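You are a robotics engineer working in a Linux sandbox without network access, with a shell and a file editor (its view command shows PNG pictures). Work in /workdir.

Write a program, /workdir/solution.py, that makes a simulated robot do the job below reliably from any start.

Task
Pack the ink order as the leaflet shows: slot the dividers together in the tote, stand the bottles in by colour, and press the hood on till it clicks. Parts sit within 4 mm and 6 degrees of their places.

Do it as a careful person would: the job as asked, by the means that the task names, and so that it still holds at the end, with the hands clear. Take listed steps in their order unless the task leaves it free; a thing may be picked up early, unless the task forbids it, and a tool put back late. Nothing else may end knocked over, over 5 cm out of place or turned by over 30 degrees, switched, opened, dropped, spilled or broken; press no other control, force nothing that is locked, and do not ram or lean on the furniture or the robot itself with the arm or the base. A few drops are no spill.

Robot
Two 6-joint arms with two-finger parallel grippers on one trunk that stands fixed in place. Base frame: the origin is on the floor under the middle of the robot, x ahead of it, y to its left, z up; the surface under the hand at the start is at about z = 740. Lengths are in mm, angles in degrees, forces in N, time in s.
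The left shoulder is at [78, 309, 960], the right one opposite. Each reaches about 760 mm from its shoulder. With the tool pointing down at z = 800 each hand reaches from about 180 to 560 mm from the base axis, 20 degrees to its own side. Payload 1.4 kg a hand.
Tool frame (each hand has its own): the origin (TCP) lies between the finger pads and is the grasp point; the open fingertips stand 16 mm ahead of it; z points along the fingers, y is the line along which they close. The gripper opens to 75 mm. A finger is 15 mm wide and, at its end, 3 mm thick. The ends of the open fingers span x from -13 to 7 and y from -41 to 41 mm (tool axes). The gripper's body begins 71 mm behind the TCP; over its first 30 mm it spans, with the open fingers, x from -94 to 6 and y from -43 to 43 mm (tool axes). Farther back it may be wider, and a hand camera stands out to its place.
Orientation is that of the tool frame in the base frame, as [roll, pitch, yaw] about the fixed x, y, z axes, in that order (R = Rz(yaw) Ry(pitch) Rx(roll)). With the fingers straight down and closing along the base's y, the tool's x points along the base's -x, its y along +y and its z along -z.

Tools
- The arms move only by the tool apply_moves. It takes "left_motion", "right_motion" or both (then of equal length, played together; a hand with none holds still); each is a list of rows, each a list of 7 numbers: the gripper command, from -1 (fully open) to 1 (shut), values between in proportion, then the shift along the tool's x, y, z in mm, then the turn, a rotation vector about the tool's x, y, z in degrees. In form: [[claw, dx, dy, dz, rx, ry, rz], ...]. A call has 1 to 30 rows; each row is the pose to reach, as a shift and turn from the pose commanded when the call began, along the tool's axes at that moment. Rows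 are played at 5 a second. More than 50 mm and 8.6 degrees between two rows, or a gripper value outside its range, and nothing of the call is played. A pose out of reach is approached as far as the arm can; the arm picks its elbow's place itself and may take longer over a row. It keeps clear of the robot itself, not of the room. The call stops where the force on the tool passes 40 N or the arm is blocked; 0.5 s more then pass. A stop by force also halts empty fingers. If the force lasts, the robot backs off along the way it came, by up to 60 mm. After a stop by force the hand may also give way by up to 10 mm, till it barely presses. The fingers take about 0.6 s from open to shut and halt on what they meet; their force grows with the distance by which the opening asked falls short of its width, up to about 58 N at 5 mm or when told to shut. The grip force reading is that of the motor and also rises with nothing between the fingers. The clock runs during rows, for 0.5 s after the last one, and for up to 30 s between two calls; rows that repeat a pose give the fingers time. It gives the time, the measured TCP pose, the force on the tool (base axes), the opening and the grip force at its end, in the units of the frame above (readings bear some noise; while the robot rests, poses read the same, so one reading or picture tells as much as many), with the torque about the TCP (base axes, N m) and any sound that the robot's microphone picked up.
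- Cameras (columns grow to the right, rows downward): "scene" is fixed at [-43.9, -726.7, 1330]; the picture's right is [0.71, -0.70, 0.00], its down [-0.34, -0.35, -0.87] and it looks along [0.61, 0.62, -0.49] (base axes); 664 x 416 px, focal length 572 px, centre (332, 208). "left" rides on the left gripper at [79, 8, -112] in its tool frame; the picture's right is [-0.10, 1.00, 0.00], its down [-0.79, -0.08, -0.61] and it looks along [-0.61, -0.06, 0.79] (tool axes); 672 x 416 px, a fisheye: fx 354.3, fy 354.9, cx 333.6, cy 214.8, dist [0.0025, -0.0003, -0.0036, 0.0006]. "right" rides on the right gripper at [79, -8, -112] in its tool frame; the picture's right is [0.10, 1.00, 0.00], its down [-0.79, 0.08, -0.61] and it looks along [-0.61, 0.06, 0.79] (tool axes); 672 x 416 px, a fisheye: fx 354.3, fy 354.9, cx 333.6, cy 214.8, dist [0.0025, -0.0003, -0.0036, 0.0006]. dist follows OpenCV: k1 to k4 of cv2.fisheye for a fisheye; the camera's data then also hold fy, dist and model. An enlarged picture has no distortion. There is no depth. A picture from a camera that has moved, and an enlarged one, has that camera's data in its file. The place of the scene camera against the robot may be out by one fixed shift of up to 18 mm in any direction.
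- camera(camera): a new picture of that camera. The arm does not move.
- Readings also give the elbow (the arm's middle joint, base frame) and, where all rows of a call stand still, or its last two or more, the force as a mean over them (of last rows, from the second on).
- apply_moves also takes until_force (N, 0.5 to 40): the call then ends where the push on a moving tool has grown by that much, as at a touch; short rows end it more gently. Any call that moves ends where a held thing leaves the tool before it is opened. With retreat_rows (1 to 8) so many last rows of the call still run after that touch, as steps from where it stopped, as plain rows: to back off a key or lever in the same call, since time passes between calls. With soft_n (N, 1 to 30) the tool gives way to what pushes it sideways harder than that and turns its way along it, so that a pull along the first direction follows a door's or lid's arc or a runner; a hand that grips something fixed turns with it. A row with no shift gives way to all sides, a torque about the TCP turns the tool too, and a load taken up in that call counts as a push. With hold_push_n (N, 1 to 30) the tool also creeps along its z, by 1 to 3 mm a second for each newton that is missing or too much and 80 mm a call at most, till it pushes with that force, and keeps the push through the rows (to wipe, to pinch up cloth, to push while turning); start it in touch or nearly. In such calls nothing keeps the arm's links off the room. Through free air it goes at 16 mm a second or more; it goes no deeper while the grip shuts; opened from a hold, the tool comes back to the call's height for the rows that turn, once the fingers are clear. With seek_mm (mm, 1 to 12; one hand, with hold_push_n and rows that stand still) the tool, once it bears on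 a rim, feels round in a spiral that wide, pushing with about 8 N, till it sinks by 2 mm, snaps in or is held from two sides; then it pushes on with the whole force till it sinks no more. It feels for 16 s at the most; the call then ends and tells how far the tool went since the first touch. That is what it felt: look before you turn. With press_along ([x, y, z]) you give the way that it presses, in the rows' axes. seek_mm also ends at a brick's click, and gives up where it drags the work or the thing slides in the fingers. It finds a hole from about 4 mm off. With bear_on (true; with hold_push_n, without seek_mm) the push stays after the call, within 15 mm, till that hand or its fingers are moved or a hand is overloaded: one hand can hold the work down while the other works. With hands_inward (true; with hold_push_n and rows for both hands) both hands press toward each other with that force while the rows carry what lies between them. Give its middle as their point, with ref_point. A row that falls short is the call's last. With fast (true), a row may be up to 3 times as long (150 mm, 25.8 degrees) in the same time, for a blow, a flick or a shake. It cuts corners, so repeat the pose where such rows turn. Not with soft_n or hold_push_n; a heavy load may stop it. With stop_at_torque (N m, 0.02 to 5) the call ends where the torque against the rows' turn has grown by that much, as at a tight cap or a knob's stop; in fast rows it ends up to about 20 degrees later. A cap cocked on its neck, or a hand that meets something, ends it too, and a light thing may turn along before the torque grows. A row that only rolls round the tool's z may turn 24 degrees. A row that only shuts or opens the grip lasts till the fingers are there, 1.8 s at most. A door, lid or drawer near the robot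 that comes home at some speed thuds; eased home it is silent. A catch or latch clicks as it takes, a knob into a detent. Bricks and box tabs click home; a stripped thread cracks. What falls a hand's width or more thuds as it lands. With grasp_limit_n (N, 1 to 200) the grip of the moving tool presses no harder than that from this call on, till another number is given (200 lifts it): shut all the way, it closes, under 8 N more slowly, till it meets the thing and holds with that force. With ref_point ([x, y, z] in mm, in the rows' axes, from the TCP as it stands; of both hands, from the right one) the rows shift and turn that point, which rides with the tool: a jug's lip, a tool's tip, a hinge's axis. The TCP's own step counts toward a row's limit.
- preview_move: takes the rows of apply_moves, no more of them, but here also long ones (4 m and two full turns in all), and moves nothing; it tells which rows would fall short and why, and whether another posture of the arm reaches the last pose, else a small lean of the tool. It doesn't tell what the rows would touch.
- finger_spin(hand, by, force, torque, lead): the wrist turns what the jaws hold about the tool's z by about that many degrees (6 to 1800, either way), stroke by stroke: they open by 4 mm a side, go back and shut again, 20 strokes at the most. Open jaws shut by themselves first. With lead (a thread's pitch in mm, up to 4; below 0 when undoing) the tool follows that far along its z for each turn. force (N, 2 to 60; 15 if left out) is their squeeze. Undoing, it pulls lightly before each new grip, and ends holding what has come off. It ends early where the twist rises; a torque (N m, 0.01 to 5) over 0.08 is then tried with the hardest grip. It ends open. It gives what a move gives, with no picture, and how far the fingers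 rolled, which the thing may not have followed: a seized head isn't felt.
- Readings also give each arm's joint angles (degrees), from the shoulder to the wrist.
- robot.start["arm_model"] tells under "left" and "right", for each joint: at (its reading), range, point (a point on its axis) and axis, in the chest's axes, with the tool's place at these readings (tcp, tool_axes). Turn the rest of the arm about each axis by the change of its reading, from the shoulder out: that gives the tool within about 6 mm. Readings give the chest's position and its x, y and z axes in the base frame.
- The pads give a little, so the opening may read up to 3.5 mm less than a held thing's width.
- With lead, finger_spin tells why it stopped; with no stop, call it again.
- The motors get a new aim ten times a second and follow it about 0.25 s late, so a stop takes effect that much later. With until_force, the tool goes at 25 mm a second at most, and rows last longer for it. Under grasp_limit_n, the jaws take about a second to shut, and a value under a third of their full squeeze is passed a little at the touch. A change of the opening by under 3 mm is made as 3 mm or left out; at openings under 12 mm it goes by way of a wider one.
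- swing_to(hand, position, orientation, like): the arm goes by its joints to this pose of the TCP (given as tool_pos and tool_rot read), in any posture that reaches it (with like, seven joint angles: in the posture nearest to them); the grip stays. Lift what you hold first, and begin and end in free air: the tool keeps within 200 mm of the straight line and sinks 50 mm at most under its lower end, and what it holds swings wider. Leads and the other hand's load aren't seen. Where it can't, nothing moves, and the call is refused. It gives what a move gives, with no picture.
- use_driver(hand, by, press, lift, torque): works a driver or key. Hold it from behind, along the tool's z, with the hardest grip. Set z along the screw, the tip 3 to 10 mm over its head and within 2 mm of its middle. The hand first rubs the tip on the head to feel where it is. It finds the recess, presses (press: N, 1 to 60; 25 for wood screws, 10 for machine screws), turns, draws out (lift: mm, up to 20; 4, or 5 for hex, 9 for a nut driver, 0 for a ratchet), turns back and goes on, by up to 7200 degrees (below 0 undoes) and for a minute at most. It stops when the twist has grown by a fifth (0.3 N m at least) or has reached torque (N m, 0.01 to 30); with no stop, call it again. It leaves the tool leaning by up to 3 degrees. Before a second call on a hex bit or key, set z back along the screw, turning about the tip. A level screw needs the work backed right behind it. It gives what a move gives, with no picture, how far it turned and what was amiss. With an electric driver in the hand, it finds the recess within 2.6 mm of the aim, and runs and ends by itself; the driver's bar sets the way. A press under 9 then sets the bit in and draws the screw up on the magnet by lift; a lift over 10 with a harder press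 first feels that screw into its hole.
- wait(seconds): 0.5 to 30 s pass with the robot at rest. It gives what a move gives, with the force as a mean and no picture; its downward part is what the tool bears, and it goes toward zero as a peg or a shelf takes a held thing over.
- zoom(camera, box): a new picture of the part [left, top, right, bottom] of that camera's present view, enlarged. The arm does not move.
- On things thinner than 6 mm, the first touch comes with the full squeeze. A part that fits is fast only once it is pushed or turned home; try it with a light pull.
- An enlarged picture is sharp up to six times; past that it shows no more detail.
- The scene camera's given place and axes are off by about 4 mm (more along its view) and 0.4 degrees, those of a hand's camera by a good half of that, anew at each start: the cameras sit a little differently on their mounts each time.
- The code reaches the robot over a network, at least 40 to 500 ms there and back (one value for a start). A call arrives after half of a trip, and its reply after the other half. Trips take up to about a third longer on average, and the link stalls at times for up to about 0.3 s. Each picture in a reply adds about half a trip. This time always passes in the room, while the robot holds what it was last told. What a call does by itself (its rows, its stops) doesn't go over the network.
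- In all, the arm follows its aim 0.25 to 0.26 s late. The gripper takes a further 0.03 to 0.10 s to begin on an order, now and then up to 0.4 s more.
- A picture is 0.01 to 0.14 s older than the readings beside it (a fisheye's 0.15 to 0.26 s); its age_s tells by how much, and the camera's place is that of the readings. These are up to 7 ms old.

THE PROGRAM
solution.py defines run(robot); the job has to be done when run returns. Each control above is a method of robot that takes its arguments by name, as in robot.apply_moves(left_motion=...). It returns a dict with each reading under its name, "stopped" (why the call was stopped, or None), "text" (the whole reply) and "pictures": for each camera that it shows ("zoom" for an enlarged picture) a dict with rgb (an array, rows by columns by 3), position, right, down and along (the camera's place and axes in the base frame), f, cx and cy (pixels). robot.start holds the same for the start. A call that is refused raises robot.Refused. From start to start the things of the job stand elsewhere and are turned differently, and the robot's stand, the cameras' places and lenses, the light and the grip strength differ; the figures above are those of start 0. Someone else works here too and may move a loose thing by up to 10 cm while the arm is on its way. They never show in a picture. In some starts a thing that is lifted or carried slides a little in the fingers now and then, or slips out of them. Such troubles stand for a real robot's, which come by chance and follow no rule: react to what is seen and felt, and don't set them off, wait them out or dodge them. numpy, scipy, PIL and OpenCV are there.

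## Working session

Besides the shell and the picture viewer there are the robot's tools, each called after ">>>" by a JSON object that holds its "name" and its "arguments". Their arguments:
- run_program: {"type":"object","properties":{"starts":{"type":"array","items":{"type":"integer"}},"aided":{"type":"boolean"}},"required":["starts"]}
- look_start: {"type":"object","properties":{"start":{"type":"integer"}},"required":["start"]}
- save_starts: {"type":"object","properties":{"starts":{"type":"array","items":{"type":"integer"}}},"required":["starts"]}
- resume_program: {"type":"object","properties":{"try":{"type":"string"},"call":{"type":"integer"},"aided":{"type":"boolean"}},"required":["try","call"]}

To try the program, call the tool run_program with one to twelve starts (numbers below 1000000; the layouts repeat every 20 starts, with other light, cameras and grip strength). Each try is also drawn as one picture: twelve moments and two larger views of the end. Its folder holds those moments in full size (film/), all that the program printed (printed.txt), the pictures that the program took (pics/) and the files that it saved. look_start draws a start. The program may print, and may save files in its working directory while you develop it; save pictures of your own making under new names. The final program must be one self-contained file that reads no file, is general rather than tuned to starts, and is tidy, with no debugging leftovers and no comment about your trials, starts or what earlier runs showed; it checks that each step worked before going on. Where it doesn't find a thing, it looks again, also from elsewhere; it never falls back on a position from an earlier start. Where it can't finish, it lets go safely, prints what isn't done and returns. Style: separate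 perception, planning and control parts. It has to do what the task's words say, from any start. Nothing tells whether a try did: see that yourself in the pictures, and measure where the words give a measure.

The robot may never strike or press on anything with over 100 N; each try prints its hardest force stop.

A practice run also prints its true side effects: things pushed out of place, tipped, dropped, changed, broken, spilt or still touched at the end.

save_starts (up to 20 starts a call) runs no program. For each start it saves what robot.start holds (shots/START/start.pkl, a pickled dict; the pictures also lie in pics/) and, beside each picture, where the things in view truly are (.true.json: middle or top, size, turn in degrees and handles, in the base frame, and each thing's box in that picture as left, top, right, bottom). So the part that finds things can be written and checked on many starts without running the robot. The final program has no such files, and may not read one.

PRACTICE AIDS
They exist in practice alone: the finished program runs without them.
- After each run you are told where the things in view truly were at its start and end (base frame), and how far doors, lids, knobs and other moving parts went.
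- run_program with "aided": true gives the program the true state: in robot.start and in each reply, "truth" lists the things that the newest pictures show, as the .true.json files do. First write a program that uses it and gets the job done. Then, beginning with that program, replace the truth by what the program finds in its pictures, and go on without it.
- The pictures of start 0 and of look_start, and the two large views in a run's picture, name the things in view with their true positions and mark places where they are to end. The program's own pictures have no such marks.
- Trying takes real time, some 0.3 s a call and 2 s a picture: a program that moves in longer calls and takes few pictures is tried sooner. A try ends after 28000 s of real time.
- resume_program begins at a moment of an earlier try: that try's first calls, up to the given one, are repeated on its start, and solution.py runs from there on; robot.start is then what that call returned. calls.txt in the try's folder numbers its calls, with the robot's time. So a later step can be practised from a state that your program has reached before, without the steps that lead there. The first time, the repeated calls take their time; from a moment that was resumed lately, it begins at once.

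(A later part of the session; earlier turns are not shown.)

View /workdir/tmp/m.png

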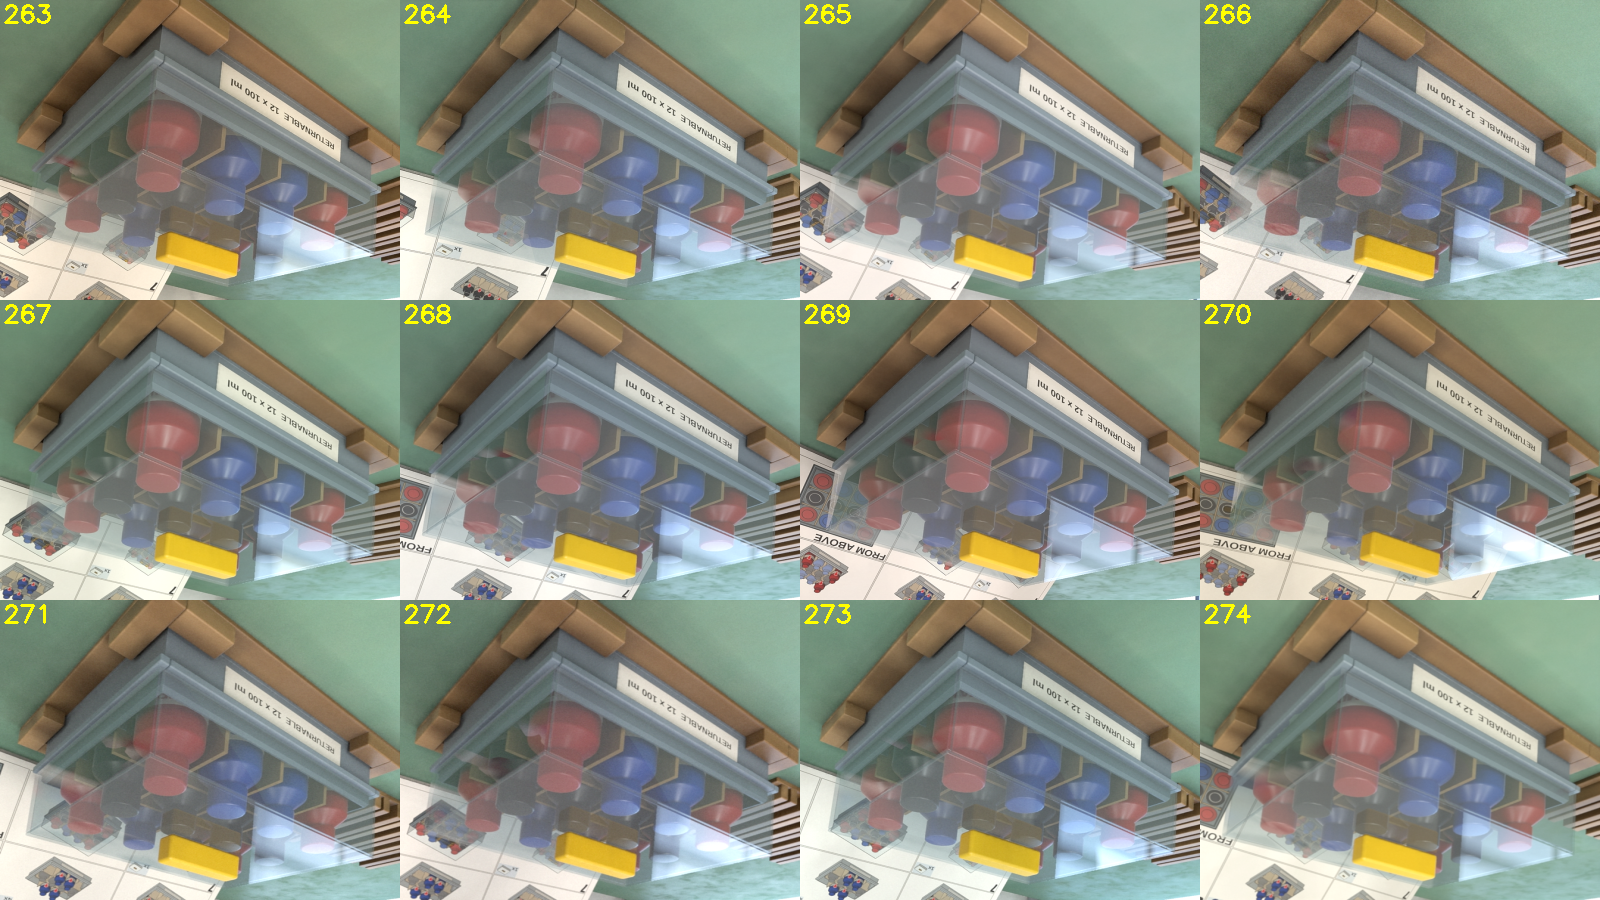

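>>> {"name": "run_program", "arguments": {"starts": [275,276,277,278,279,280,281,282,293,294,299,301]}}

```text
start 275: the program ran to its end; ended at 1190 s after 636 calls; force stops 0; side effects: none; picture: runs/042_start275/film.png
truly, at the start (base frame, mm): short divider middle [520.0, 152.0, 782.0], turned 1.0 degrees; short divider middle [520.0, 190.0, 782.0], turned 1.0 degrees; short divider middle [519.0, 228.0, 782.0], turned 1.0 degrees; long divider middle [519.0, 266.0, 782.0], turned 1.0 degrees; long divider middle [519.0, 304.0, 782.0], turned 1.0 degrees; red ink bottle middle [512.0, -263.0, 791.0], turned -87.0 degrees; blue ink bottle middle [370.0, -182.0, 791.0], turned -81.0 degrees; blue ink bottle middle [385.0, -426.0, 791.0], turned -78.0 degrees; red ink bottle middle [651.0, -188.0, 791.0], turned -16.0 degrees; black ink bottle middle [361.0, -260.0, 791.0], turned 33.0 degrees; black ink bottle middle [434.0, -263.0, 791.0], turned 2.0 degrees; black ink bottle middle [481.0, -339.0, 791.0], turned 45.0 degrees; black ink bottle middle [600.0, -265.0, 791.0], turned 77.0 degrees; red ink bottle middle [489.0, -445.0, 791.0], turned 65.0 degrees; blue ink bottle middle [695.0, -414.0, 791.0], turned 99.0 degrees; blue ink bottle middle [508.0, -192.0, 791.0], turned 150.0 degrees
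truly, at the end (base frame, mm): short divider middle [535.0, 41.0, 784.0], turned 0.0 degrees; short divider middle [534.0, -10.0, 784.0], turned 0.0 degrees; short divider middle [535.0, -60.0, 784.0], turned -1.0 degrees; long divider middle [510.0, -9.0, 784.0], turned -90.0 degrees; long divider middle [560.0, -10.0, 784.0], turned -90.0 degrees; red ink bottle middle [485.0, 68.0, 799.0], turned -37.0 degrees; blue ink bottle middle [584.0, 17.0, 799.0], turned -73.0 degrees; blue ink bottle middle [585.0, -34.0, 799.0], turned -22.0 degrees; red ink bottle middle [485.0, -82.0, 799.0], turned -92.0 degrees; black ink bottle middle [536.0, 68.0, 799.0], turned 62.0 degrees; black ink bottle middle [536.0, -85.0, 799.0], turned 62.0 degrees; black ink bottle middle [536.0, -34.0, 799.0], turned 120.0 degrees; black ink bottle middle [537.0, 18.0, 799.0], turned 120.0 degrees; red ink bottle middle [584.0, 66.0, 799.0], turned 82.0 degrees; blue ink bottle middle [486.0, -34.0, 799.0], turned 117.0 degrees; blue ink bottle middle [485.0, 16.0, 799.0], turned 179.0 degrees
The order is packed.

start 276: the program ran to its end; ended at 1058 s after 582 calls; force stops 0; side effects: none; picture: runs/042_start276/film.png
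truly, at the start (base frame, mm): short divider middle [532.0, 160.0, 782.0], turned -6.0 degrees; short divider middle [536.0, 198.0, 782.0], turned -6.0 degrees; short divider middle [540.0, 236.0, 782.0], turned -6.0 degrees; long divider middle [544.0, 274.0, 782.0], turned -6.0 degrees; long divider middle [548.0, 311.0, 782.0], turned -6.0 degrees; red ink bottle middle [508.0, -267.0, 791.0], turned -92.0 degrees; blue ink bottle middle [361.0, -132.0, 791.0], turned -55.0 degrees; blue ink bottle middle [360.0, -293.0, 791.0], turned -8.0 degrees; red ink bottle middle [590.0, -190.0, 791.0], turned -21.0 degrees; black ink bottle middle [408.0, -219.0, 791.0], turned -11.0 degrees; black ink bottle middle [515.0, -338.0, 791.0], turned 25.0 degrees; black ink bottle middle [439.0, -338.0, 791.0], turned 74.0 degrees; black ink bottle middle [579.0, -262.0, 791.0], turned 76.0 degrees; red ink bottle middle [500.0, -431.0, 791.0], turned 65.0 degrees; blue ink bottle middle [584.0, -452.0, 791.0], turned 110.0 degrees; blue ink bottle middle [494.0, -199.0, 791.0], turned 140.0 degrees
truly, at the end (base frame, mm): short divider middle [533.0, 41.0, 784.0], turned 0.0 degrees; short divider middle [533.0, -9.0, 784.0], turned 0.0 degrees; short divider middle [534.0, -59.0, 784.0], turned 0.0 degrees; long divider middle [559.0, -10.0, 784.0], turned -90.0 degrees; long divider middle [509.0, -8.0, 784.0], turned -90.0 degrees; red ink bottle middle [485.0, -84.0, 799.0], turned -132.0 degrees; blue ink bottle middle [584.0, 16.0, 799.0], turned -54.0 degrees; blue ink bottle middle [585.0, -34.0, 799.0], turned 23.0 degrees; red ink bottle middle [585.0, 66.0, 799.0], turned -33.0 degrees; black ink bottle middle [534.0, 67.0, 799.0], turned 17.0 degrees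; black ink bottle middle [535.0, -84.0, 799.0], turned 91.0 degrees; black ink bottle middle [534.0, -33.0, 799.0], turned 142.0 degrees; black ink bottle middle [534.0, 15.0, 799.0], turned 130.0 degrees; red ink bottle middle [585.0, -83.0, 799.0], turned 100.0 degrees; blue ink bottle middle [484.0, -34.0, 799.0], turned 89.0 degrees; blue ink bottle middle [485.0, 16.0, 799.0], turned 167.0 degrees
The order is packed.

start 277: the program ran to its end; ended at 1443 s after 600 calls; force stops 0; side effects: none; picture: runs/042_start277/film.png
truly, at the start (base frame, mm): short divider middle [531.0, 155.0, 782.0], turned 1.0 degrees; short divider middle [530.0, 193.0, 782.0], turned 1.0 degrees; short divider middle [529.0, 231.0, 782.0], turned 1.0 degrees; long divider middle [528.0, 269.0, 782.0], turned 1.0 degrees; long divider middle [527.0, 307.0, 782.0], turned 1.0 degrees; red ink bottle middle [499.0, -265.0, 791.0], turned -91.0 degrees; blue ink bottle middle [349.0, -167.0, 791.0], turned -96.0 degrees; blue ink bottle middle [403.0, -442.0, 791.0], turned -35.0 degrees; red ink bottle middle [622.0, -192.0, 791.0], turned -17.0 degrees; black ink bottle middle [338.0, -259.0, 791.0], turned -3.0 degrees; black ink bottle middle [515.0, -338.0, 791.0], turned 25.0 degrees; black ink bottle middle [424.0, -210.0, 791.0], turned 11.0 degrees; black ink bottle middle [614.0, -261.0, 791.0], turned 86.0 degrees; red ink bottle middle [503.0, -438.0, 791.0], turned 96.0 degrees; blue ink bottle middle [693.0, -352.0, 791.0], turned 115.0 degrees; blue ink bottle middle [498.0, -186.0, 791.0], turned 135.0 degrees
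truly, at the end (base frame, mm): short divider middle [534.0, 41.0, 784.0], turned 0.0 degrees; short divider middle [534.0, -9.0, 784.0], turned 0.0 degrees; short divider middle [534.0, -59.0, 784.0], turned 0.0 degrees; long divider middle [509.0, -9.0, 784.0], turned -90.0 degrees; long divider middle [559.0, -9.0, 784.0], turned -90.0 degrees; red ink bottle middle [486.0, -84.0, 799.0], turned -31.0 degrees; blue ink bottle middle [583.0, -34.0, 799.0], turned -95.0 degrees; blue ink bottle middle [585.0, 14.0, 799.0], turned 16.0 degrees; red ink bottle middle [486.0, 67.0, 799.0], turned 28.0 degrees; black ink bottle middle [534.0, -85.0, 799.0], turned 11.0 degrees; black ink bottle middle [533.0, 15.0, 799.0], turned 90.0 degrees; black ink bottle middle [535.0, 66.0, 799.0], turned 44.0 degrees; black ink bottle middle [535.0, -33.0, 799.0], turned 141.0 degrees; red ink bottle middle [584.0, -83.0, 799.0], turned 135.0 degrees; blue ink bottle middle [484.0, -35.0, 799.0], turned 136.0 degrees; blue ink bottle middle [485.0, 16.0, 799.0], turned 164.0 degrees
Setback with the red bottles: the right hand was held back.
Setback with the red bottles: the red bottle slipped out of the fingers.
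Setback with the red bottles: the red bottle slipped out of the fingers.
The order is packed.

start 278: the program ran to its end; ended at 1608 s after 676 calls; force stops 0; side effects: none; picture: runs/042_start278/film.png
truly, at the start (base frame, mm): short divider middle [549.0, 160.0, 782.0], turned 7.0 degrees; short divider middle [544.0, 198.0, 782.0], turned 7.0 degrees; short divider middle [539.0, 235.0, 782.0], turned 7.0 degrees; long divider middle [534.0, 273.0, 782.0], turned 7.0 degrees; long divider middle [530.0, 311.0, 782.0], turned 7.0 degrees; red ink bottle middle [523.0, -260.0, 791.0], turned -98.0 degrees; blue ink bottle middle [423.0, -174.0, 791.0], turned -37.0 degrees; blue ink bottle middle [380.0, -427.0, 791.0], turned -78.0 degrees; red ink bottle middle [632.0, -188.0, 791.0], turned 6.0 degrees; black ink bottle middle [363.0, -268.0, 791.0], turned -30.0 degrees; black ink bottle middle [515.0, -336.0, 791.0], turned 22.0 degrees; black ink bottle middle [405.0, -346.0, 791.0], turned 68.0 degrees; black ink bottle middle [600.0, -259.0, 791.0], turned 66.0 degrees; red ink bottle middle [470.0, -451.0, 791.0], turned 112.0 degrees; blue ink bottle middle [662.0, -438.0, 791.0], turned 96.0 degrees; blue ink bottle middle [502.0, -183.0, 791.0], turned 136.0 degrees
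truly, at the end (base frame, mm): short divider middle [535.0, 41.0, 784.0], turned 0.0 degrees; short divider middle [535.0, -10.0, 784.0], turned 0.0 degrees; short divider middle [534.0, -60.0, 784.0], turned 0.0 degrees; long divider middle [510.0, -10.0, 784.0], turned -90.0 degrees; long divider middle [560.0, -10.0, 784.0], turned -90.0 degrees; red ink bottle middle [485.0, 66.0, 799.0], turned -65.0 degrees; blue ink bottle middle [485.0, 16.0, 799.0], turned -17.0 degrees; blue ink bottle middle [585.0, -34.0, 799.0], turned -29.0 degrees; red ink bottle middle [683.0, -240.0, 762.0], turned 46.0 degrees; black ink bottle middle [535.0, 17.0, 799.0], turned 21.0 degrees; black ink bottle middle [534.0, -83.0, 799.0], turned 147.0 degrees; black ink bottle middle [534.0, 67.0, 799.0], turned 118.0 degrees; black ink bottle middle [535.0, -36.0, 799.0], turned 113.0 degrees; red ink bottle middle [586.0, 67.0, 799.0], turned 116.0 degrees; blue ink bottle middle [586.0, 15.0, 799.0], turned 132.0 degrees; blue ink bottle middle [485.0, -35.0, 799.0], turned 158.0 degrees
Setback with the black bottles: the black bottle slipped out of the fingers.
Setback with the red bottles: the red bottle slipped out of the fingers.
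Setback with the red bottles: no way was found to put a red bottle in.
Setback with the red bottles: no way was found to put a red bottle in.
Setback with the red bottles: no way was found to put a red bottle in.
Setback with the red bottles: no way was found to put a red bottle in.
Setback with the red bottles: no way was found to put a red bottle in.
Setback with the red bottles: no way was found to put a red bottle in.
Setback with the red bottles: no way was found to put a red bottle in.
Setback with the red bottles: no way was found to put a red bottle in.
Setback with the red bottles: no way was found to put a red bottle in.
Setback with the red bottles: no way was found to put a red bottle in.
Setback with the red bottles: no way was found to put a red bottle in.
Setback with the red bottles: no way was found to put a red bottle in.
Setback with the red bottles: no way was found to put a red bottle in.
Setback with the red bottles: no way was found to put a red bottle in.
Setback with the red bottles: no way was found to put a red bottle in.
Setback with the red bottles: no way was found to put a red bottle in.
Setback with the red bottles: no way was found to put a red bottle in.
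Setback with the red bottles: no way was found to put a red bottle in.
Setback with the red bottles: no way was found to put a red bottle in.
Not done: the red bottles, the hood.

start 279: the program ran to its end; ended at 1315 s after 569 calls; force stops 0; side effects: none; picture: runs/042_start279/film.png
truly, at the start (base frame, mm): short divider middle [531.0, 111.0, 782.0], turned 6.0 degrees; short divider middle [527.0, 149.0, 782.0], turned 6.0 degrees; short divider middle [523.0, 187.0, 782.0], turned 6.0 degrees; long divider middle [519.0, 225.0, 782.0], turned 6.0 degrees; long divider middle [516.0, 263.0, 782.0], turned 6.0 degrees; red ink bottle middle [554.0, -312.0, 791.0], turned -101.0 degrees; blue ink bottle middle [366.0, -166.0, 791.0], turned -57.0 degrees; blue ink bottle middle [466.0, -479.0, 791.0], turned -55.0 degrees; red ink bottle middle [641.0, -236.0, 791.0], turned -30.0 degrees; black ink bottle middle [389.0, -252.0, 791.0], turned -20.0 degrees; black ink bottle middle [457.0, -299.0, 791.0], turned -11.0 degrees; black ink bottle middle [463.0, -402.0, 791.0], turned 49.0 degrees; black ink bottle middle [714.0, -319.0, 791.0], turned 56.0 degrees; red ink bottle middle [567.0, -481.0, 791.0], turned 91.0 degrees; blue ink bottle middle [715.0, -481.0, 791.0], turned 105.0 degrees; blue ink bottle middle [526.0, -244.0, 791.0], turned 167.0 degrees
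truly, at the end (base frame, mm): short divider middle [585.0, -109.0, 784.0], turned 1.0 degrees; short divider middle [584.0, -9.0, 784.0], turned 0.0 degrees; short divider middle [584.0, -59.0, 784.0], turned 1.0 degrees; long divider middle [560.0, -59.0, 784.0], turned -90.0 degrees; long divider middle [609.0, -59.0, 784.0], turned -90.0 degrees; red ink bottle middle [535.0, -134.0, 799.0], turned -137.0 degrees; blue ink bottle middle [535.0, -34.0, 799.0], turned -48.0 degrees; blue ink bottle middle [635.0, -85.0, 799.0], turned -25.0 degrees; red ink bottle middle [534.0, 16.0, 799.0], turned 26.0 degrees; black ink bottle middle [586.0, 16.0, 799.0], turned 2.0 degrees; black ink bottle middle [585.0, -33.0, 799.0], turned 41.0 degrees; black ink bottle middle [585.0, -85.0, 799.0], turned 104.0 degrees; black ink bottle middle [585.0, -135.0, 799.0], turned 96.0 degrees; red ink bottle middle [636.0, -134.0, 799.0], turned 120.0 degrees; blue ink bottle middle [535.0, -84.0, 799.0], turned 125.0 degrees; blue ink bottle middle [635.0, -34.0, 799.0], turned 167.0 degrees
The order is packed.

start 280: the program ran to its end; ended at 3087 s after 1214 calls; force stops 0; side effects: none; picture: runs/042_start280/film.png
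truly, at the start (base frame, mm): short divider middle [563.0, 147.0, 782.0], turned 1.0 degrees; short divider middle [562.0, 185.0, 782.0], turned 1.0 degrees; short divider middle [562.0, 223.0, 782.0], turned 1.0 degrees; long divider middle [561.0, 261.0, 782.0], turned 1.0 degrees; long divider middle [561.0, 299.0, 782.0], turned 1.0 degrees; red ink bottle middle [515.0, -264.0, 791.0], turned -90.0 degrees; blue ink bottle middle [353.0, -134.0, 791.0], turned -54.0 degrees; blue ink bottle middle [366.0, -344.0, 791.0], turned -42.0 degrees; red ink bottle middle [631.0, -183.0, 791.0], turned 4.0 degrees; black ink bottle middle [378.0, -223.0, 791.0], turned -15.0 degrees; black ink bottle middle [515.0, -338.0, 791.0], turned 25.0 degrees; black ink bottle middle [440.0, -338.0, 791.0], turned 48.0 degrees; black ink bottle middle [619.0, -271.0, 791.0], turned 86.0 degrees; red ink bottle middle [436.0, -426.0, 791.0], turned 61.0 degrees; blue ink bottle middle [570.0, -437.0, 791.0], turned 141.0 degrees; blue ink bottle middle [459.0, -178.0, 791.0], turned 128.0 degrees
truly, at the end (base frame, mm): short divider middle [560.0, 111.0, 772.0], turned 0.0 degrees; short divider middle [534.0, -9.0, 784.0], turned -1.0 degrees; short divider middle [534.0, -59.0, 784.0], turned -1.0 degrees; long divider middle [510.0, -8.0, 784.0], turned -90.0 degrees; long divider middle [559.0, -10.0, 784.0], turned -90.0 degrees; red ink bottle middle [515.0, -264.0, 791.0], turned -90.0 degrees; blue ink bottle middle [353.0, -134.0, 791.0], turned -54.0 degrees; blue ink bottle middle [366.0, -344.0, 791.0], turned -42.0 degrees; red ink bottle middle [631.0, -183.0, 791.0], turned 4.0 degrees; black ink bottle middle [378.0, -223.0, 791.0], turned -15.0 degrees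; black ink bottle middle [515.0, -338.0, 791.0], turned 25.0 degrees; black ink bottle middle [440.0, -338.0, 791.0], turned 48.0 degrees; black ink bottle middle [619.0, -271.0, 791.0], turned 86.0 degrees; red ink bottle middle [436.0, -426.0, 791.0], turned 61.0 degrees; blue ink bottle middle [570.0, -437.0, 791.0], turned 141.0 degrees; blue ink bottle middle [459.0, -178.0, 791.0], turned 128.0 degrees
Setback with divider 5: the short divider slipped out of the fingers.
Setback with divider 5: the short divider does not stand on the tote's floor.
Setback with divider 5: the short divider does not stand on the tote's floor.
Setback with divider 5: the short divider does not stand on the tote's floor.
Setback with divider 5: the short divider does not stand on the tote's floor.
Setback with divider 5: the short divider does not stand on the tote's floor.
Setback with divider 5: the short divider does not stand on the tote's floor.
Setback with divider 5: the short divider does not stand on the tote's floor.
Setback with divider 5: the short divider does not stand on the tote's floor.
Setback with divider 5: the short divider does not stand on the tote's floor.
Setback with divider 5: the short divider does not stand on the tote's floor.
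Setback with divider 5: the short divider does not stand on the tote's floor.
Setback with divider 5: the short divider does not stand on the tote's floor.
Setback with divider 5: the short divider does not stand on the tote's floor.
Setback with divider 5: the short divider does not stand on the tote's floor.
Setback with divider 5: the short divider does not stand on the tote's floor.
Setback with divider 5: the short divider does not stand on the tote's floor.
Setback with divider 5: the short divider does not stand on the tote's floor.
Setback with divider 5: the short divider does not stand on the tote's floor.
Setback with divider 5: the short divider does not stand on the tote's floor.
Not done: divider 5, the black bottles, the blue bottles, the red bottles, the hood.

start 281: the program ran to its end; ended at 1138 s after 637 calls; force stops 0; side effects: none; picture: runs/042_start281/film.png
truly, at the start (base frame, mm): short divider middle [526.0, 156.0, 782.0], turned 7.0 degrees; short divider middle [522.0, 194.0, 782.0], turned 7.0 degrees; short divider middle [517.0, 232.0, 782.0], turned 7.0 degrees; long divider middle [512.0, 269.0, 782.0], turned 7.0 degrees; long divider middle [507.0, 307.0, 782.0], turned 7.0 degrees; red ink bottle middle [511.0, -264.0, 791.0], turned -87.0 degrees; blue ink bottle middle [328.0, -131.0, 791.0], turned -31.0 degrees; blue ink bottle middle [435.0, -421.0, 791.0], turned -42.0 degrees; red ink bottle middle [613.0, -183.0, 791.0], turned -4.0 degrees; black ink bottle middle [421.0, -195.0, 791.0], turned -31.0 degrees; black ink bottle middle [515.0, -343.0, 791.0], turned 25.0 degrees; black ink bottle middle [380.0, -303.0, 791.0], turned 77.0 degrees; black ink bottle middle [594.0, -266.0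, 791.0], turned 82.0 degrees; red ink bottle middle [512.0, -438.0, 791.0], turned 112.0 degrees; blue ink bottle middle [666.0, -398.0, 791.0], turned 96.0 degrees; blue ink bottle middle [521.0, -197.0, 791.0], turned 145.0 degrees
truly, at the end (base frame, mm): short divider middle [534.0, 41.0, 784.0], turned 1.0 degrees; short divider middle [534.0, -9.0, 784.0], turned 0.0 degrees; short divider middle [535.0, -59.0, 784.0], turned 0.0 degrees; long divider middle [510.0, -9.0, 784.0], turned -90.0 degrees; long divider middle [560.0, -9.0, 784.0], turned -90.0 degrees; red ink bottle middle [485.0, -83.0, 799.0], turned -130.0 degrees; blue ink bottle middle [486.0, 15.0, 799.0], turned -27.0 degrees; blue ink bottle middle [486.0, -34.0, 799.0], turned -53.0 degrees; red ink bottle middle [587.0, -82.0, 799.0], turned -10.0 degrees; black ink bottle middle [536.0, -83.0, 799.0], turned 18.0 degrees; black ink bottle middle [535.0, -34.0, 799.0], turned 73.0 degrees; black ink bottle middle [536.0, 67.0, 799.0], turned 118.0 degrees; black ink bottle middle [536.0, 18.0, 799.0], turned 136.0 degrees; red ink bottle middle [584.0, 67.0, 799.0], turned 177.0 degrees; blue ink bottle middle [585.0, 15.0, 799.0], turned 135.0 degrees; blue ink bottle middle [585.0, -34.0, 799.0], turned 159.0 degrees
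The order is packed.

start 282: the program ran to its end; ended at 1531 s after 641 calls; force stops 0; side effects: none; picture: runs/042_start282/film.png
truly, at the start (base frame, mm): short divider middle [525.0, 161.0, 782.0], turned -2.0 degrees; short divider middle [526.0, 199.0, 782.0], turned -2.0 degrees; short divider middle [527.0, 237.0, 782.0], turned -2.0 degrees; long divider middle [528.0, 275.0, 782.0], turned -2.0 degrees; long divider middle [529.0, 313.0, 782.0], turned -2.0 degrees; red ink bottle middle [515.0, -264.0, 791.0], turned -90.0 degrees; blue ink bottle middle [335.0, -121.0, 791.0], turned -94.0 degrees; blue ink bottle middle [341.0, -345.0, 791.0], turned -48.0 degrees; red ink bottle middle [594.0, -191.0, 791.0], turned -17.0 degrees; black ink bottle middle [344.0, -187.0, 791.0], turned -13.0 degrees; black ink bottle middle [385.0, -263.0, 791.0], turned 24.0 degrees; black ink bottle middle [420.0, -379.0, 791.0], turned 40.0 degrees; black ink bottle middle [598.0, -260.0, 791.0], turned 83.0 degrees; red ink bottle middle [495.0, -414.0, 791.0], turned 110.0 degrees; blue ink bottle middle [691.0, -286.0, 791.0], turned 92.0 degrees; blue ink bottle middle [508.0, -200.0, 791.0], turned 111.0 degrees
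truly, at the end (base frame, mm): short divider middle [534.0, 40.0, 784.0], turned 0.0 degrees; short divider middle [534.0, -9.0, 784.0], turned -1.0 degrees; short divider middle [534.0, -60.0, 784.0], turned -1.0 degrees; long divider middle [559.0, -9.0, 784.0], turned -90.0 degrees; long divider middle [510.0, -10.0, 784.0], turned -90.0 degrees; red ink bottle middle [485.0, 67.0, 799.0], turned -28.0 degrees; blue ink bottle middle [583.0, 15.0, 799.0], turned -105.0 degrees; blue ink bottle middle [586.0, -33.0, 799.0], turned 1.0 degrees; red ink bottle middle [583.0, 66.0, 799.0], turned -30.0 degrees; black ink bottle middle [533.0, 17.0, 799.0], turned 29.0 degrees; black ink bottle middle [535.0, -34.0, 799.0], turned 56.0 degrees; black ink bottle middle [535.0, 67.0, 799.0], turned 94.0 degrees; black ink bottle middle [535.0, -83.0, 799.0], turned 145.0 degrees; red ink bottle middle [486.0, -84.0, 799.0], turned 84.0 degrees; blue ink bottle middle [484.0, 15.0, 799.0], turned 110.0 degrees; blue ink bottle middle [486.0, -33.0, 799.0], turned -171.0 degrees
Setback with the blue bottles: the blue bottle slipped out of the fingers.
The order is packed.

start 293: the program ran to its end; ended at 1317 s after 582 calls; force stops 0; side effects: none; picture: runs/042_start293/film.png
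truly, at the start (base frame, mm): short divider middle [546.0, 70.0, 782.0], turned -2.0 degrees; short divider middle [547.0, 108.0, 782.0], turned -2.0 degrees; short divider middle [549.0, 146.0, 782.0], turned -2.0 degrees; long divider middle [550.0, 184.0, 782.0], turned -2.0 degrees; long divider middle [551.0, 222.0, 782.0], turned -2.0 degrees; red ink bottle middle [509.0, -367.0, 791.0], turned -101.0 degrees; blue ink bottle middle [324.0, -192.0, 791.0], turned -30.0 degrees; blue ink bottle middle [444.0, -515.0, 791.0], turned -32.0 degrees; red ink bottle middle [600.0, -281.0, 791.0], turned -7.0 degrees; black ink bottle middle [408.0, -339.0, 791.0], turned -13.0 degrees; black ink bottle middle [515.0, -438.0, 791.0], turned 25.0 degrees; black ink bottle middle [384.0, -425.0, 791.0], turned 32.0 degrees; black ink bottle middle [620.0, -353.0, 791.0], turned 78.0 degrees; red ink bottle middle [515.0, -532.0, 791.0], turned 99.0 degrees; blue ink bottle middle [664.0, -544.0, 791.0], turned 110.0 degrees; blue ink bottle middle [487.0, -296.0, 791.0], turned 160.0 degrees
truly, at the end (base frame, mm): short divider middle [535.0, -160.0, 784.0], turned 0.0 degrees; short divider middle [535.0, -60.0, 784.0], turned 0.0 degrees; short divider middle [535.0, -110.0, 784.0], turned 0.0 degrees; long divider middle [510.0, -110.0, 784.0], turned -90.0 degrees; long divider middle [560.0, -110.0, 784.0], turned -90.0 degrees; red ink bottle middle [484.0, -184.0, 799.0], turned -128.0 degrees; blue ink bottle middle [485.0, -84.0, 799.0], turned -27.0 degrees; blue ink bottle middle [585.0, -86.0, 799.0], turned 18.0 degrees; red ink bottle middle [583.0, -36.0, 799.0], turned -11.0 degrees; black ink bottle middle [534.0, -36.0, 799.0], turned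 25.0 degrees; black ink bottle middle [533.0, -86.0, 799.0], turned 117.0 degrees; black ink bottle middle [535.0, -133.0, 799.0], turned 134.0 degrees; black ink bottle middle [535.0, -184.0, 799.0], turned 152.0 degrees; red ink bottle middle [585.0, -185.0, 799.0], turned 140.0 degrees; blue ink bottle middle [484.0, -134.0, 799.0], turned 159.0 degrees; blue ink bottle middle [584.0, -135.0, 799.0], turned 169.0 degrees
The order is packed.

start 294: the program ran to its end; ended at 2690 s after 1078 calls; force stops 0; side effects: ink bottle10 on the floor; picture: runs/042_start294/film.png
truly, at the start (base frame, mm): short divider middle [469.0, 214.0, 782.0], turned 4.0 degrees; short divider middle [466.0, 252.0, 782.0], turned 4.0 degrees; short divider middle [463.0, 290.0, 782.0], turned 4.0 degrees; long divider middle [461.0, 328.0, 782.0], turned 4.0 degrees; long divider middle [458.0, 366.0, 782.0], turned 4.0 degrees; red ink bottle middle [500.0, -212.0, 791.0], turned -92.0 degrees; blue ink bottle middle [382.0, -143.0, 791.0], turned -44.0 degrees; blue ink bottle middle [346.0, -314.0, 791.0], turned -11.0 degrees; red ink bottle middle [589.0, -140.0, 791.0], turned -24.0 degrees; black ink bottle middle [370.0, -219.0, 791.0], turned 7.0 degrees; black ink bottle middle [519.0, -282.0, 791.0], turned 23.0 degrees; black ink bottle middle [424.0, -305.0, 791.0], turned 45.0 degrees; black ink bottle middle [590.0, -214.0, 791.0], turned 71.0 degrees; red ink bottle middle [522.0, -381.0, 791.0], turned 95.0 degrees; blue ink bottle middle [706.0, -340.0, 791.0], turned 130.0 degrees; blue ink bottle middle [477.0, -136.0, 791.0], turned 148.0 degrees
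truly, at the end (base frame, mm): short divider middle [534.0, 91.0, 784.0], turned 1.0 degrees; short divider middle [534.0, 41.0, 784.0], turned 3.0 degrees; short divider middle [534.0, -9.0, 784.0], turned 1.0 degrees; long divider middle [559.0, 42.0, 784.0], turned -90.0 degrees; long divider middle [510.0, 40.0, 784.0], turned -90.0 degrees; red ink bottle middle [500.0, -212.0, 791.0], turned -92.0 degrees; blue ink bottle middle [583.0, 66.0, 799.0], turned -15.0 degrees; blue ink bottle middle [584.0, 15.0, 799.0], turned 19.0 degrees; red ink bottle middle [589.0, -140.0, 791.0], turned -24.0 degrees; black ink bottle middle [533.0, 116.0, 799.0], turned 47.0 degrees; black ink bottle middle [533.0, -34.0, 799.0], turned 75.0 degrees; black ink bottle middle [535.0, 17.0, 799.0], turned 87.0 degrees; black ink bottle middle [534.0, 67.0, 799.0], turned 123.0 degrees; red ink bottle middle [522.0, -381.0, 791.0], turned 95.0 degrees; blue ink bottle middle [485.0, 64.0, 799.0], turned 179.0 degrees; blue ink bottle middle [351.0, -327.0, 22.0], turned -88.0 degrees
Setback with the blue bottles: the blue bottle slipped out of the fingers.
Setback with the blue bottles: a blue bottle was not found.
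Setback with the blue bottles: a blue bottle was not found.
Setback with the blue bottles: a blue bottle was not found.
Setback with the blue bottles: a blue bottle was not found.
Setback with the blue bottles: a blue bottle was not found.
Setback with the blue bottles: a blue bottle was not found.
Setback with the blue bottles: a blue bottle was not found.
Setback with the blue bottles: a blue bottle was not found.
Setback with the blue bottles: a blue bottle was not found.
Setback with the blue bottles: a blue bottle was not found.
Setback with the blue bottles: a blue bottle was not found.
Setback with the blue bottles: a blue bottle was not found.
Setback with the blue bottles: a blue bottle was not found.
Setback with the blue bottles: a blue bottle was not found.
Setback with the blue bottles: a blue bottle was not found.
Setback with the blue bottles: a blue bottle was not found.
Setback with the blue bottles: a blue bottle was not found.
Setback with the blue bottles: a blue bottle was not found.
Setback with the blue bottles: a blue bottle was not found.
Not done: the blue bottles, the red bottles, the hood.

start 299: the program ran to its end; ended at 1209 s after 643 calls; force stops 0; side effects: none; picture: runs/042_start299/film.png
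truly, at the start (base frame, mm): short divider middle [531.0, 111.0, 782.0], turned 6.0 degrees; short divider middle [527.0, 149.0, 782.0], turned 6.0 degrees; short divider middle [523.0, 187.0, 782.0], turned 6.0 degrees; long divider middle [519.0, 225.0, 782.0], turned 6.0 degrees; long divider middle [516.0, 263.0, 782.0], turned 6.0 degrees; red ink bottle middle [554.0, -312.0, 791.0], turned -101.0 degrees; blue ink bottle middle [366.0, -166.0, 791.0], turned -57.0 degrees; blue ink bottle middle [466.0, -479.0, 791.0], turned -55.0 degrees; red ink bottle middle [641.0, -236.0, 791.0], turned -30.0 degrees; black ink bottle middle [389.0, -252.0, 791.0], turned -20.0 degrees; black ink bottle middle [457.0, -299.0, 791.0], turned -11.0 degrees; black ink bottle middle [463.0, -402.0, 791.0], turned 49.0 degrees; black ink bottle middle [714.0, -319.0, 791.0], turned 56.0 degrees; red ink bottle middle [567.0, -481.0, 791.0], turned 91.0 degrees; blue ink bottle middle [715.0, -481.0, 791.0], turned 105.0 degrees; blue ink bottle middle [526.0, -244.0, 791.0], turned 167.0 degrees
truly, at the end (base frame, mm): short divider middle [585.0, -109.0, 784.0], turned -1.0 degrees; short divider middle [585.0, -10.0, 784.0], turned 0.0 degrees; short divider middle [585.0, -59.0, 784.0], turned 0.0 degrees; long divider middle [560.0, -59.0, 784.0], turned -90.0 degrees; long divider middle [609.0, -59.0, 784.0], turned -90.0 degrees; red ink bottle middle [635.0, 18.0, 799.0], turned -92.0 degrees; blue ink bottle middle [535.0, -34.0, 799.0], turned -48.0 degrees; blue ink bottle middle [635.0, -83.0, 799.0], turned -15.0 degrees; red ink bottle middle [536.0, 17.0, 799.0], turned 13.0 degrees; black ink bottle middle [585.0, 18.0, 799.0], turned -1.0 degrees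; black ink bottle middle [584.0, -33.0, 799.0], turned 48.0 degrees; black ink bottle middle [584.0, -84.0, 799.0], turned 103.0 degrees; black ink bottle middle [585.0, -133.0, 799.0], turned 95.0 degrees; red ink bottle middle [536.0, -133.0, 799.0], turned 77.0 degrees; blue ink bottle middle [534.0, -84.0, 799.0], turned 144.0 degrees; blue ink bottle middle [635.0, -34.0, 799.0], turned 165.0 degrees
The order is packed.

start 301: the program ran to its end; ended at 1219 s after 649 calls; force stops 0; side effects: none; picture: runs/042_start301/film.png
truly, at the start (base frame, mm): short divider middle [526.0, 156.0, 782.0], turned 7.0 degrees; short divider middle [522.0, 194.0, 782.0], turned 7.0 degrees; short divider middle [517.0, 232.0, 782.0], turned 7.0 degrees; long divider middle [512.0, 269.0, 782.0], turned 7.0 degrees; long divider middle [507.0, 307.0, 782.0], turned 7.0 degrees; red ink bottle middle [511.0, -264.0, 791.0], turned -87.0 degrees; blue ink bottle middle [328.0, -131.0, 791.0], turned -31.0 degrees; blue ink bottle middle [435.0, -421.0, 791.0], turned -42.0 degrees; red ink bottle middle [613.0, -183.0, 791.0], turned -4.0 degrees; black ink bottle middle [421.0, -195.0, 791.0], turned -31.0 degrees; black ink bottle middle [515.0, -343.0, 791.0], turned 25.0 degrees; black ink bottle middle [380.0, -303.0, 791.0], turned 77.0 degrees; black ink bottle middle [594.0, -266.0, 791.0], turned 82.0 degrees; red ink bottle middle [512.0, -438.0, 791.0], turned 112.0 degrees; blue ink bottle middle [666.0, -398.0, 791.0], turned 96.0 degrees; blue ink bottle middle [521.0, -197.0, 791.0], turned 145.0 degrees
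truly, at the end (base frame, mm): short divider middle [534.0, 41.0, 784.0], turned 1.0 degrees; short divider middle [535.0, -9.0, 784.0], turned 0.0 degrees; short divider middle [535.0, -59.0, 784.0], turned 0.0 degrees; long divider middle [510.0, -10.0, 784.0], turned -90.0 degrees; long divider middle [559.0, -9.0, 784.0], turned -90.0 degrees; red ink bottle middle [486.0, -84.0, 799.0], turned -59.0 degrees; blue ink bottle middle [486.0, 16.0, 799.0], turned -21.0 degrees; blue ink bottle middle [485.0, -33.0, 799.0], turned -48.0 degrees; red ink bottle middle [583.0, 66.0, 799.0], turned -9.0 degrees; black ink bottle middle [535.0, -84.0, 799.0], turned 17.0 degrees; black ink bottle middle [535.0, -35.0, 799.0], turned 86.0 degrees; black ink bottle middle [535.0, 67.0, 799.0], turned 118.0 degrees; black ink bottle middle [535.0, 18.0, 799.0], turned 138.0 degrees; red ink bottle middle [584.0, -84.0, 799.0], turned 152.0 degrees; blue ink bottle middle [585.0, 15.0, 799.0], turned 138.0 degrees; blue ink bottle middle [585.0, -34.0, 799.0], turned 154.0 degrees
The order is packed.
```

```bash
cd /workdir; cat dev/inject.py dev/cut.py dev/force.py | head -120
```

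```text
# ---- dev: let loads fall during the first lift or the next carry ----
_INJ = dict(rng=None, left=4, when=None, hood=1)
@_wrap(Job, "grasp")
def _(old, self, plan):
    r = old(self, plan)
    rng = _INJ["rng"] = _INJ["rng"] or np.random.default_rng(int(abs(plan.hand.robot.start["left_tool_pos"][0] * 977 + plan.hand.robot.start["right_wrist_force"][0] * 1e4)) % 100000)
    _INJ["when"] = None
    if plan.thing.colour in BOTTLES and _INJ["left"] and rng.random() < 0.28 and plan.hand.frame[2, 3] < 2000:
        in_tote = np.all(np.abs((inverse(self.tote.frame) @ plan.thing.frame)[:2, 3]) < 110)
        _INJ["when"] = None if in_tote else 0 if rng.random() < 0.88 else 1
    if plan.thing is self.scene.hood and _INJ["hood"] and rng.random() < 0.5:
        _INJ["when"], _INJ["hood"] = int(rng.random() < 0.3), 0; _INJ["left"] += 1
    return r
@_wrap(Hand, "_call")
def _(old, self, control, **k):
    key = f"{self.side}_motion"
    if key in k and self.load is not None and _INJ["when"] is not None:
        if _INJ["when"] == 0:
            rows = [list(r) for r in k[key]]; n = len(rows)
            i = int(_INJ["rng"].integers(1, max(2, min(n - 2, 12))))
            for r in rows[i:i + 3]: r[0] = 1 - 2 * (self.load.width + 12) / FULL_OPENING
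            _INJ["when"] = None; _INJ["left"] -= 1
            _p("!! inject", self.load.name, "row", i, "of", n)
            old(self, control, **{key: rows})
            return old(self, control, **{key: [[1, 0, 0, 0, 0, 0, 0]] * 4})
        _INJ["when"] -= 1
    return old(self, control, **k)

# ---- dev: end after the black bottles ----
@_wrap(Job, "steps")
def _(old, self):
    return old(self)[:7]
@_wrap(Hand, "_call")
def _(old, self, control, **k):
    r = old(self, control, **k)
    if "position" in k or "reach" in r["text"] or r.get("stopped"): _p("   CALL", {a: b for a, b in k.items() if "motion" not in a}, "\n", r["text"])
    return r

# ---- dev: one forced correction per bottle ----
@_wrap(Scene, "is_off_centre")
def _(old, self, bottle):
    return old(self, bottle) or self.is_packed(bottle) and bottle.corrections == 0 and bottle.colour != BLACK
```

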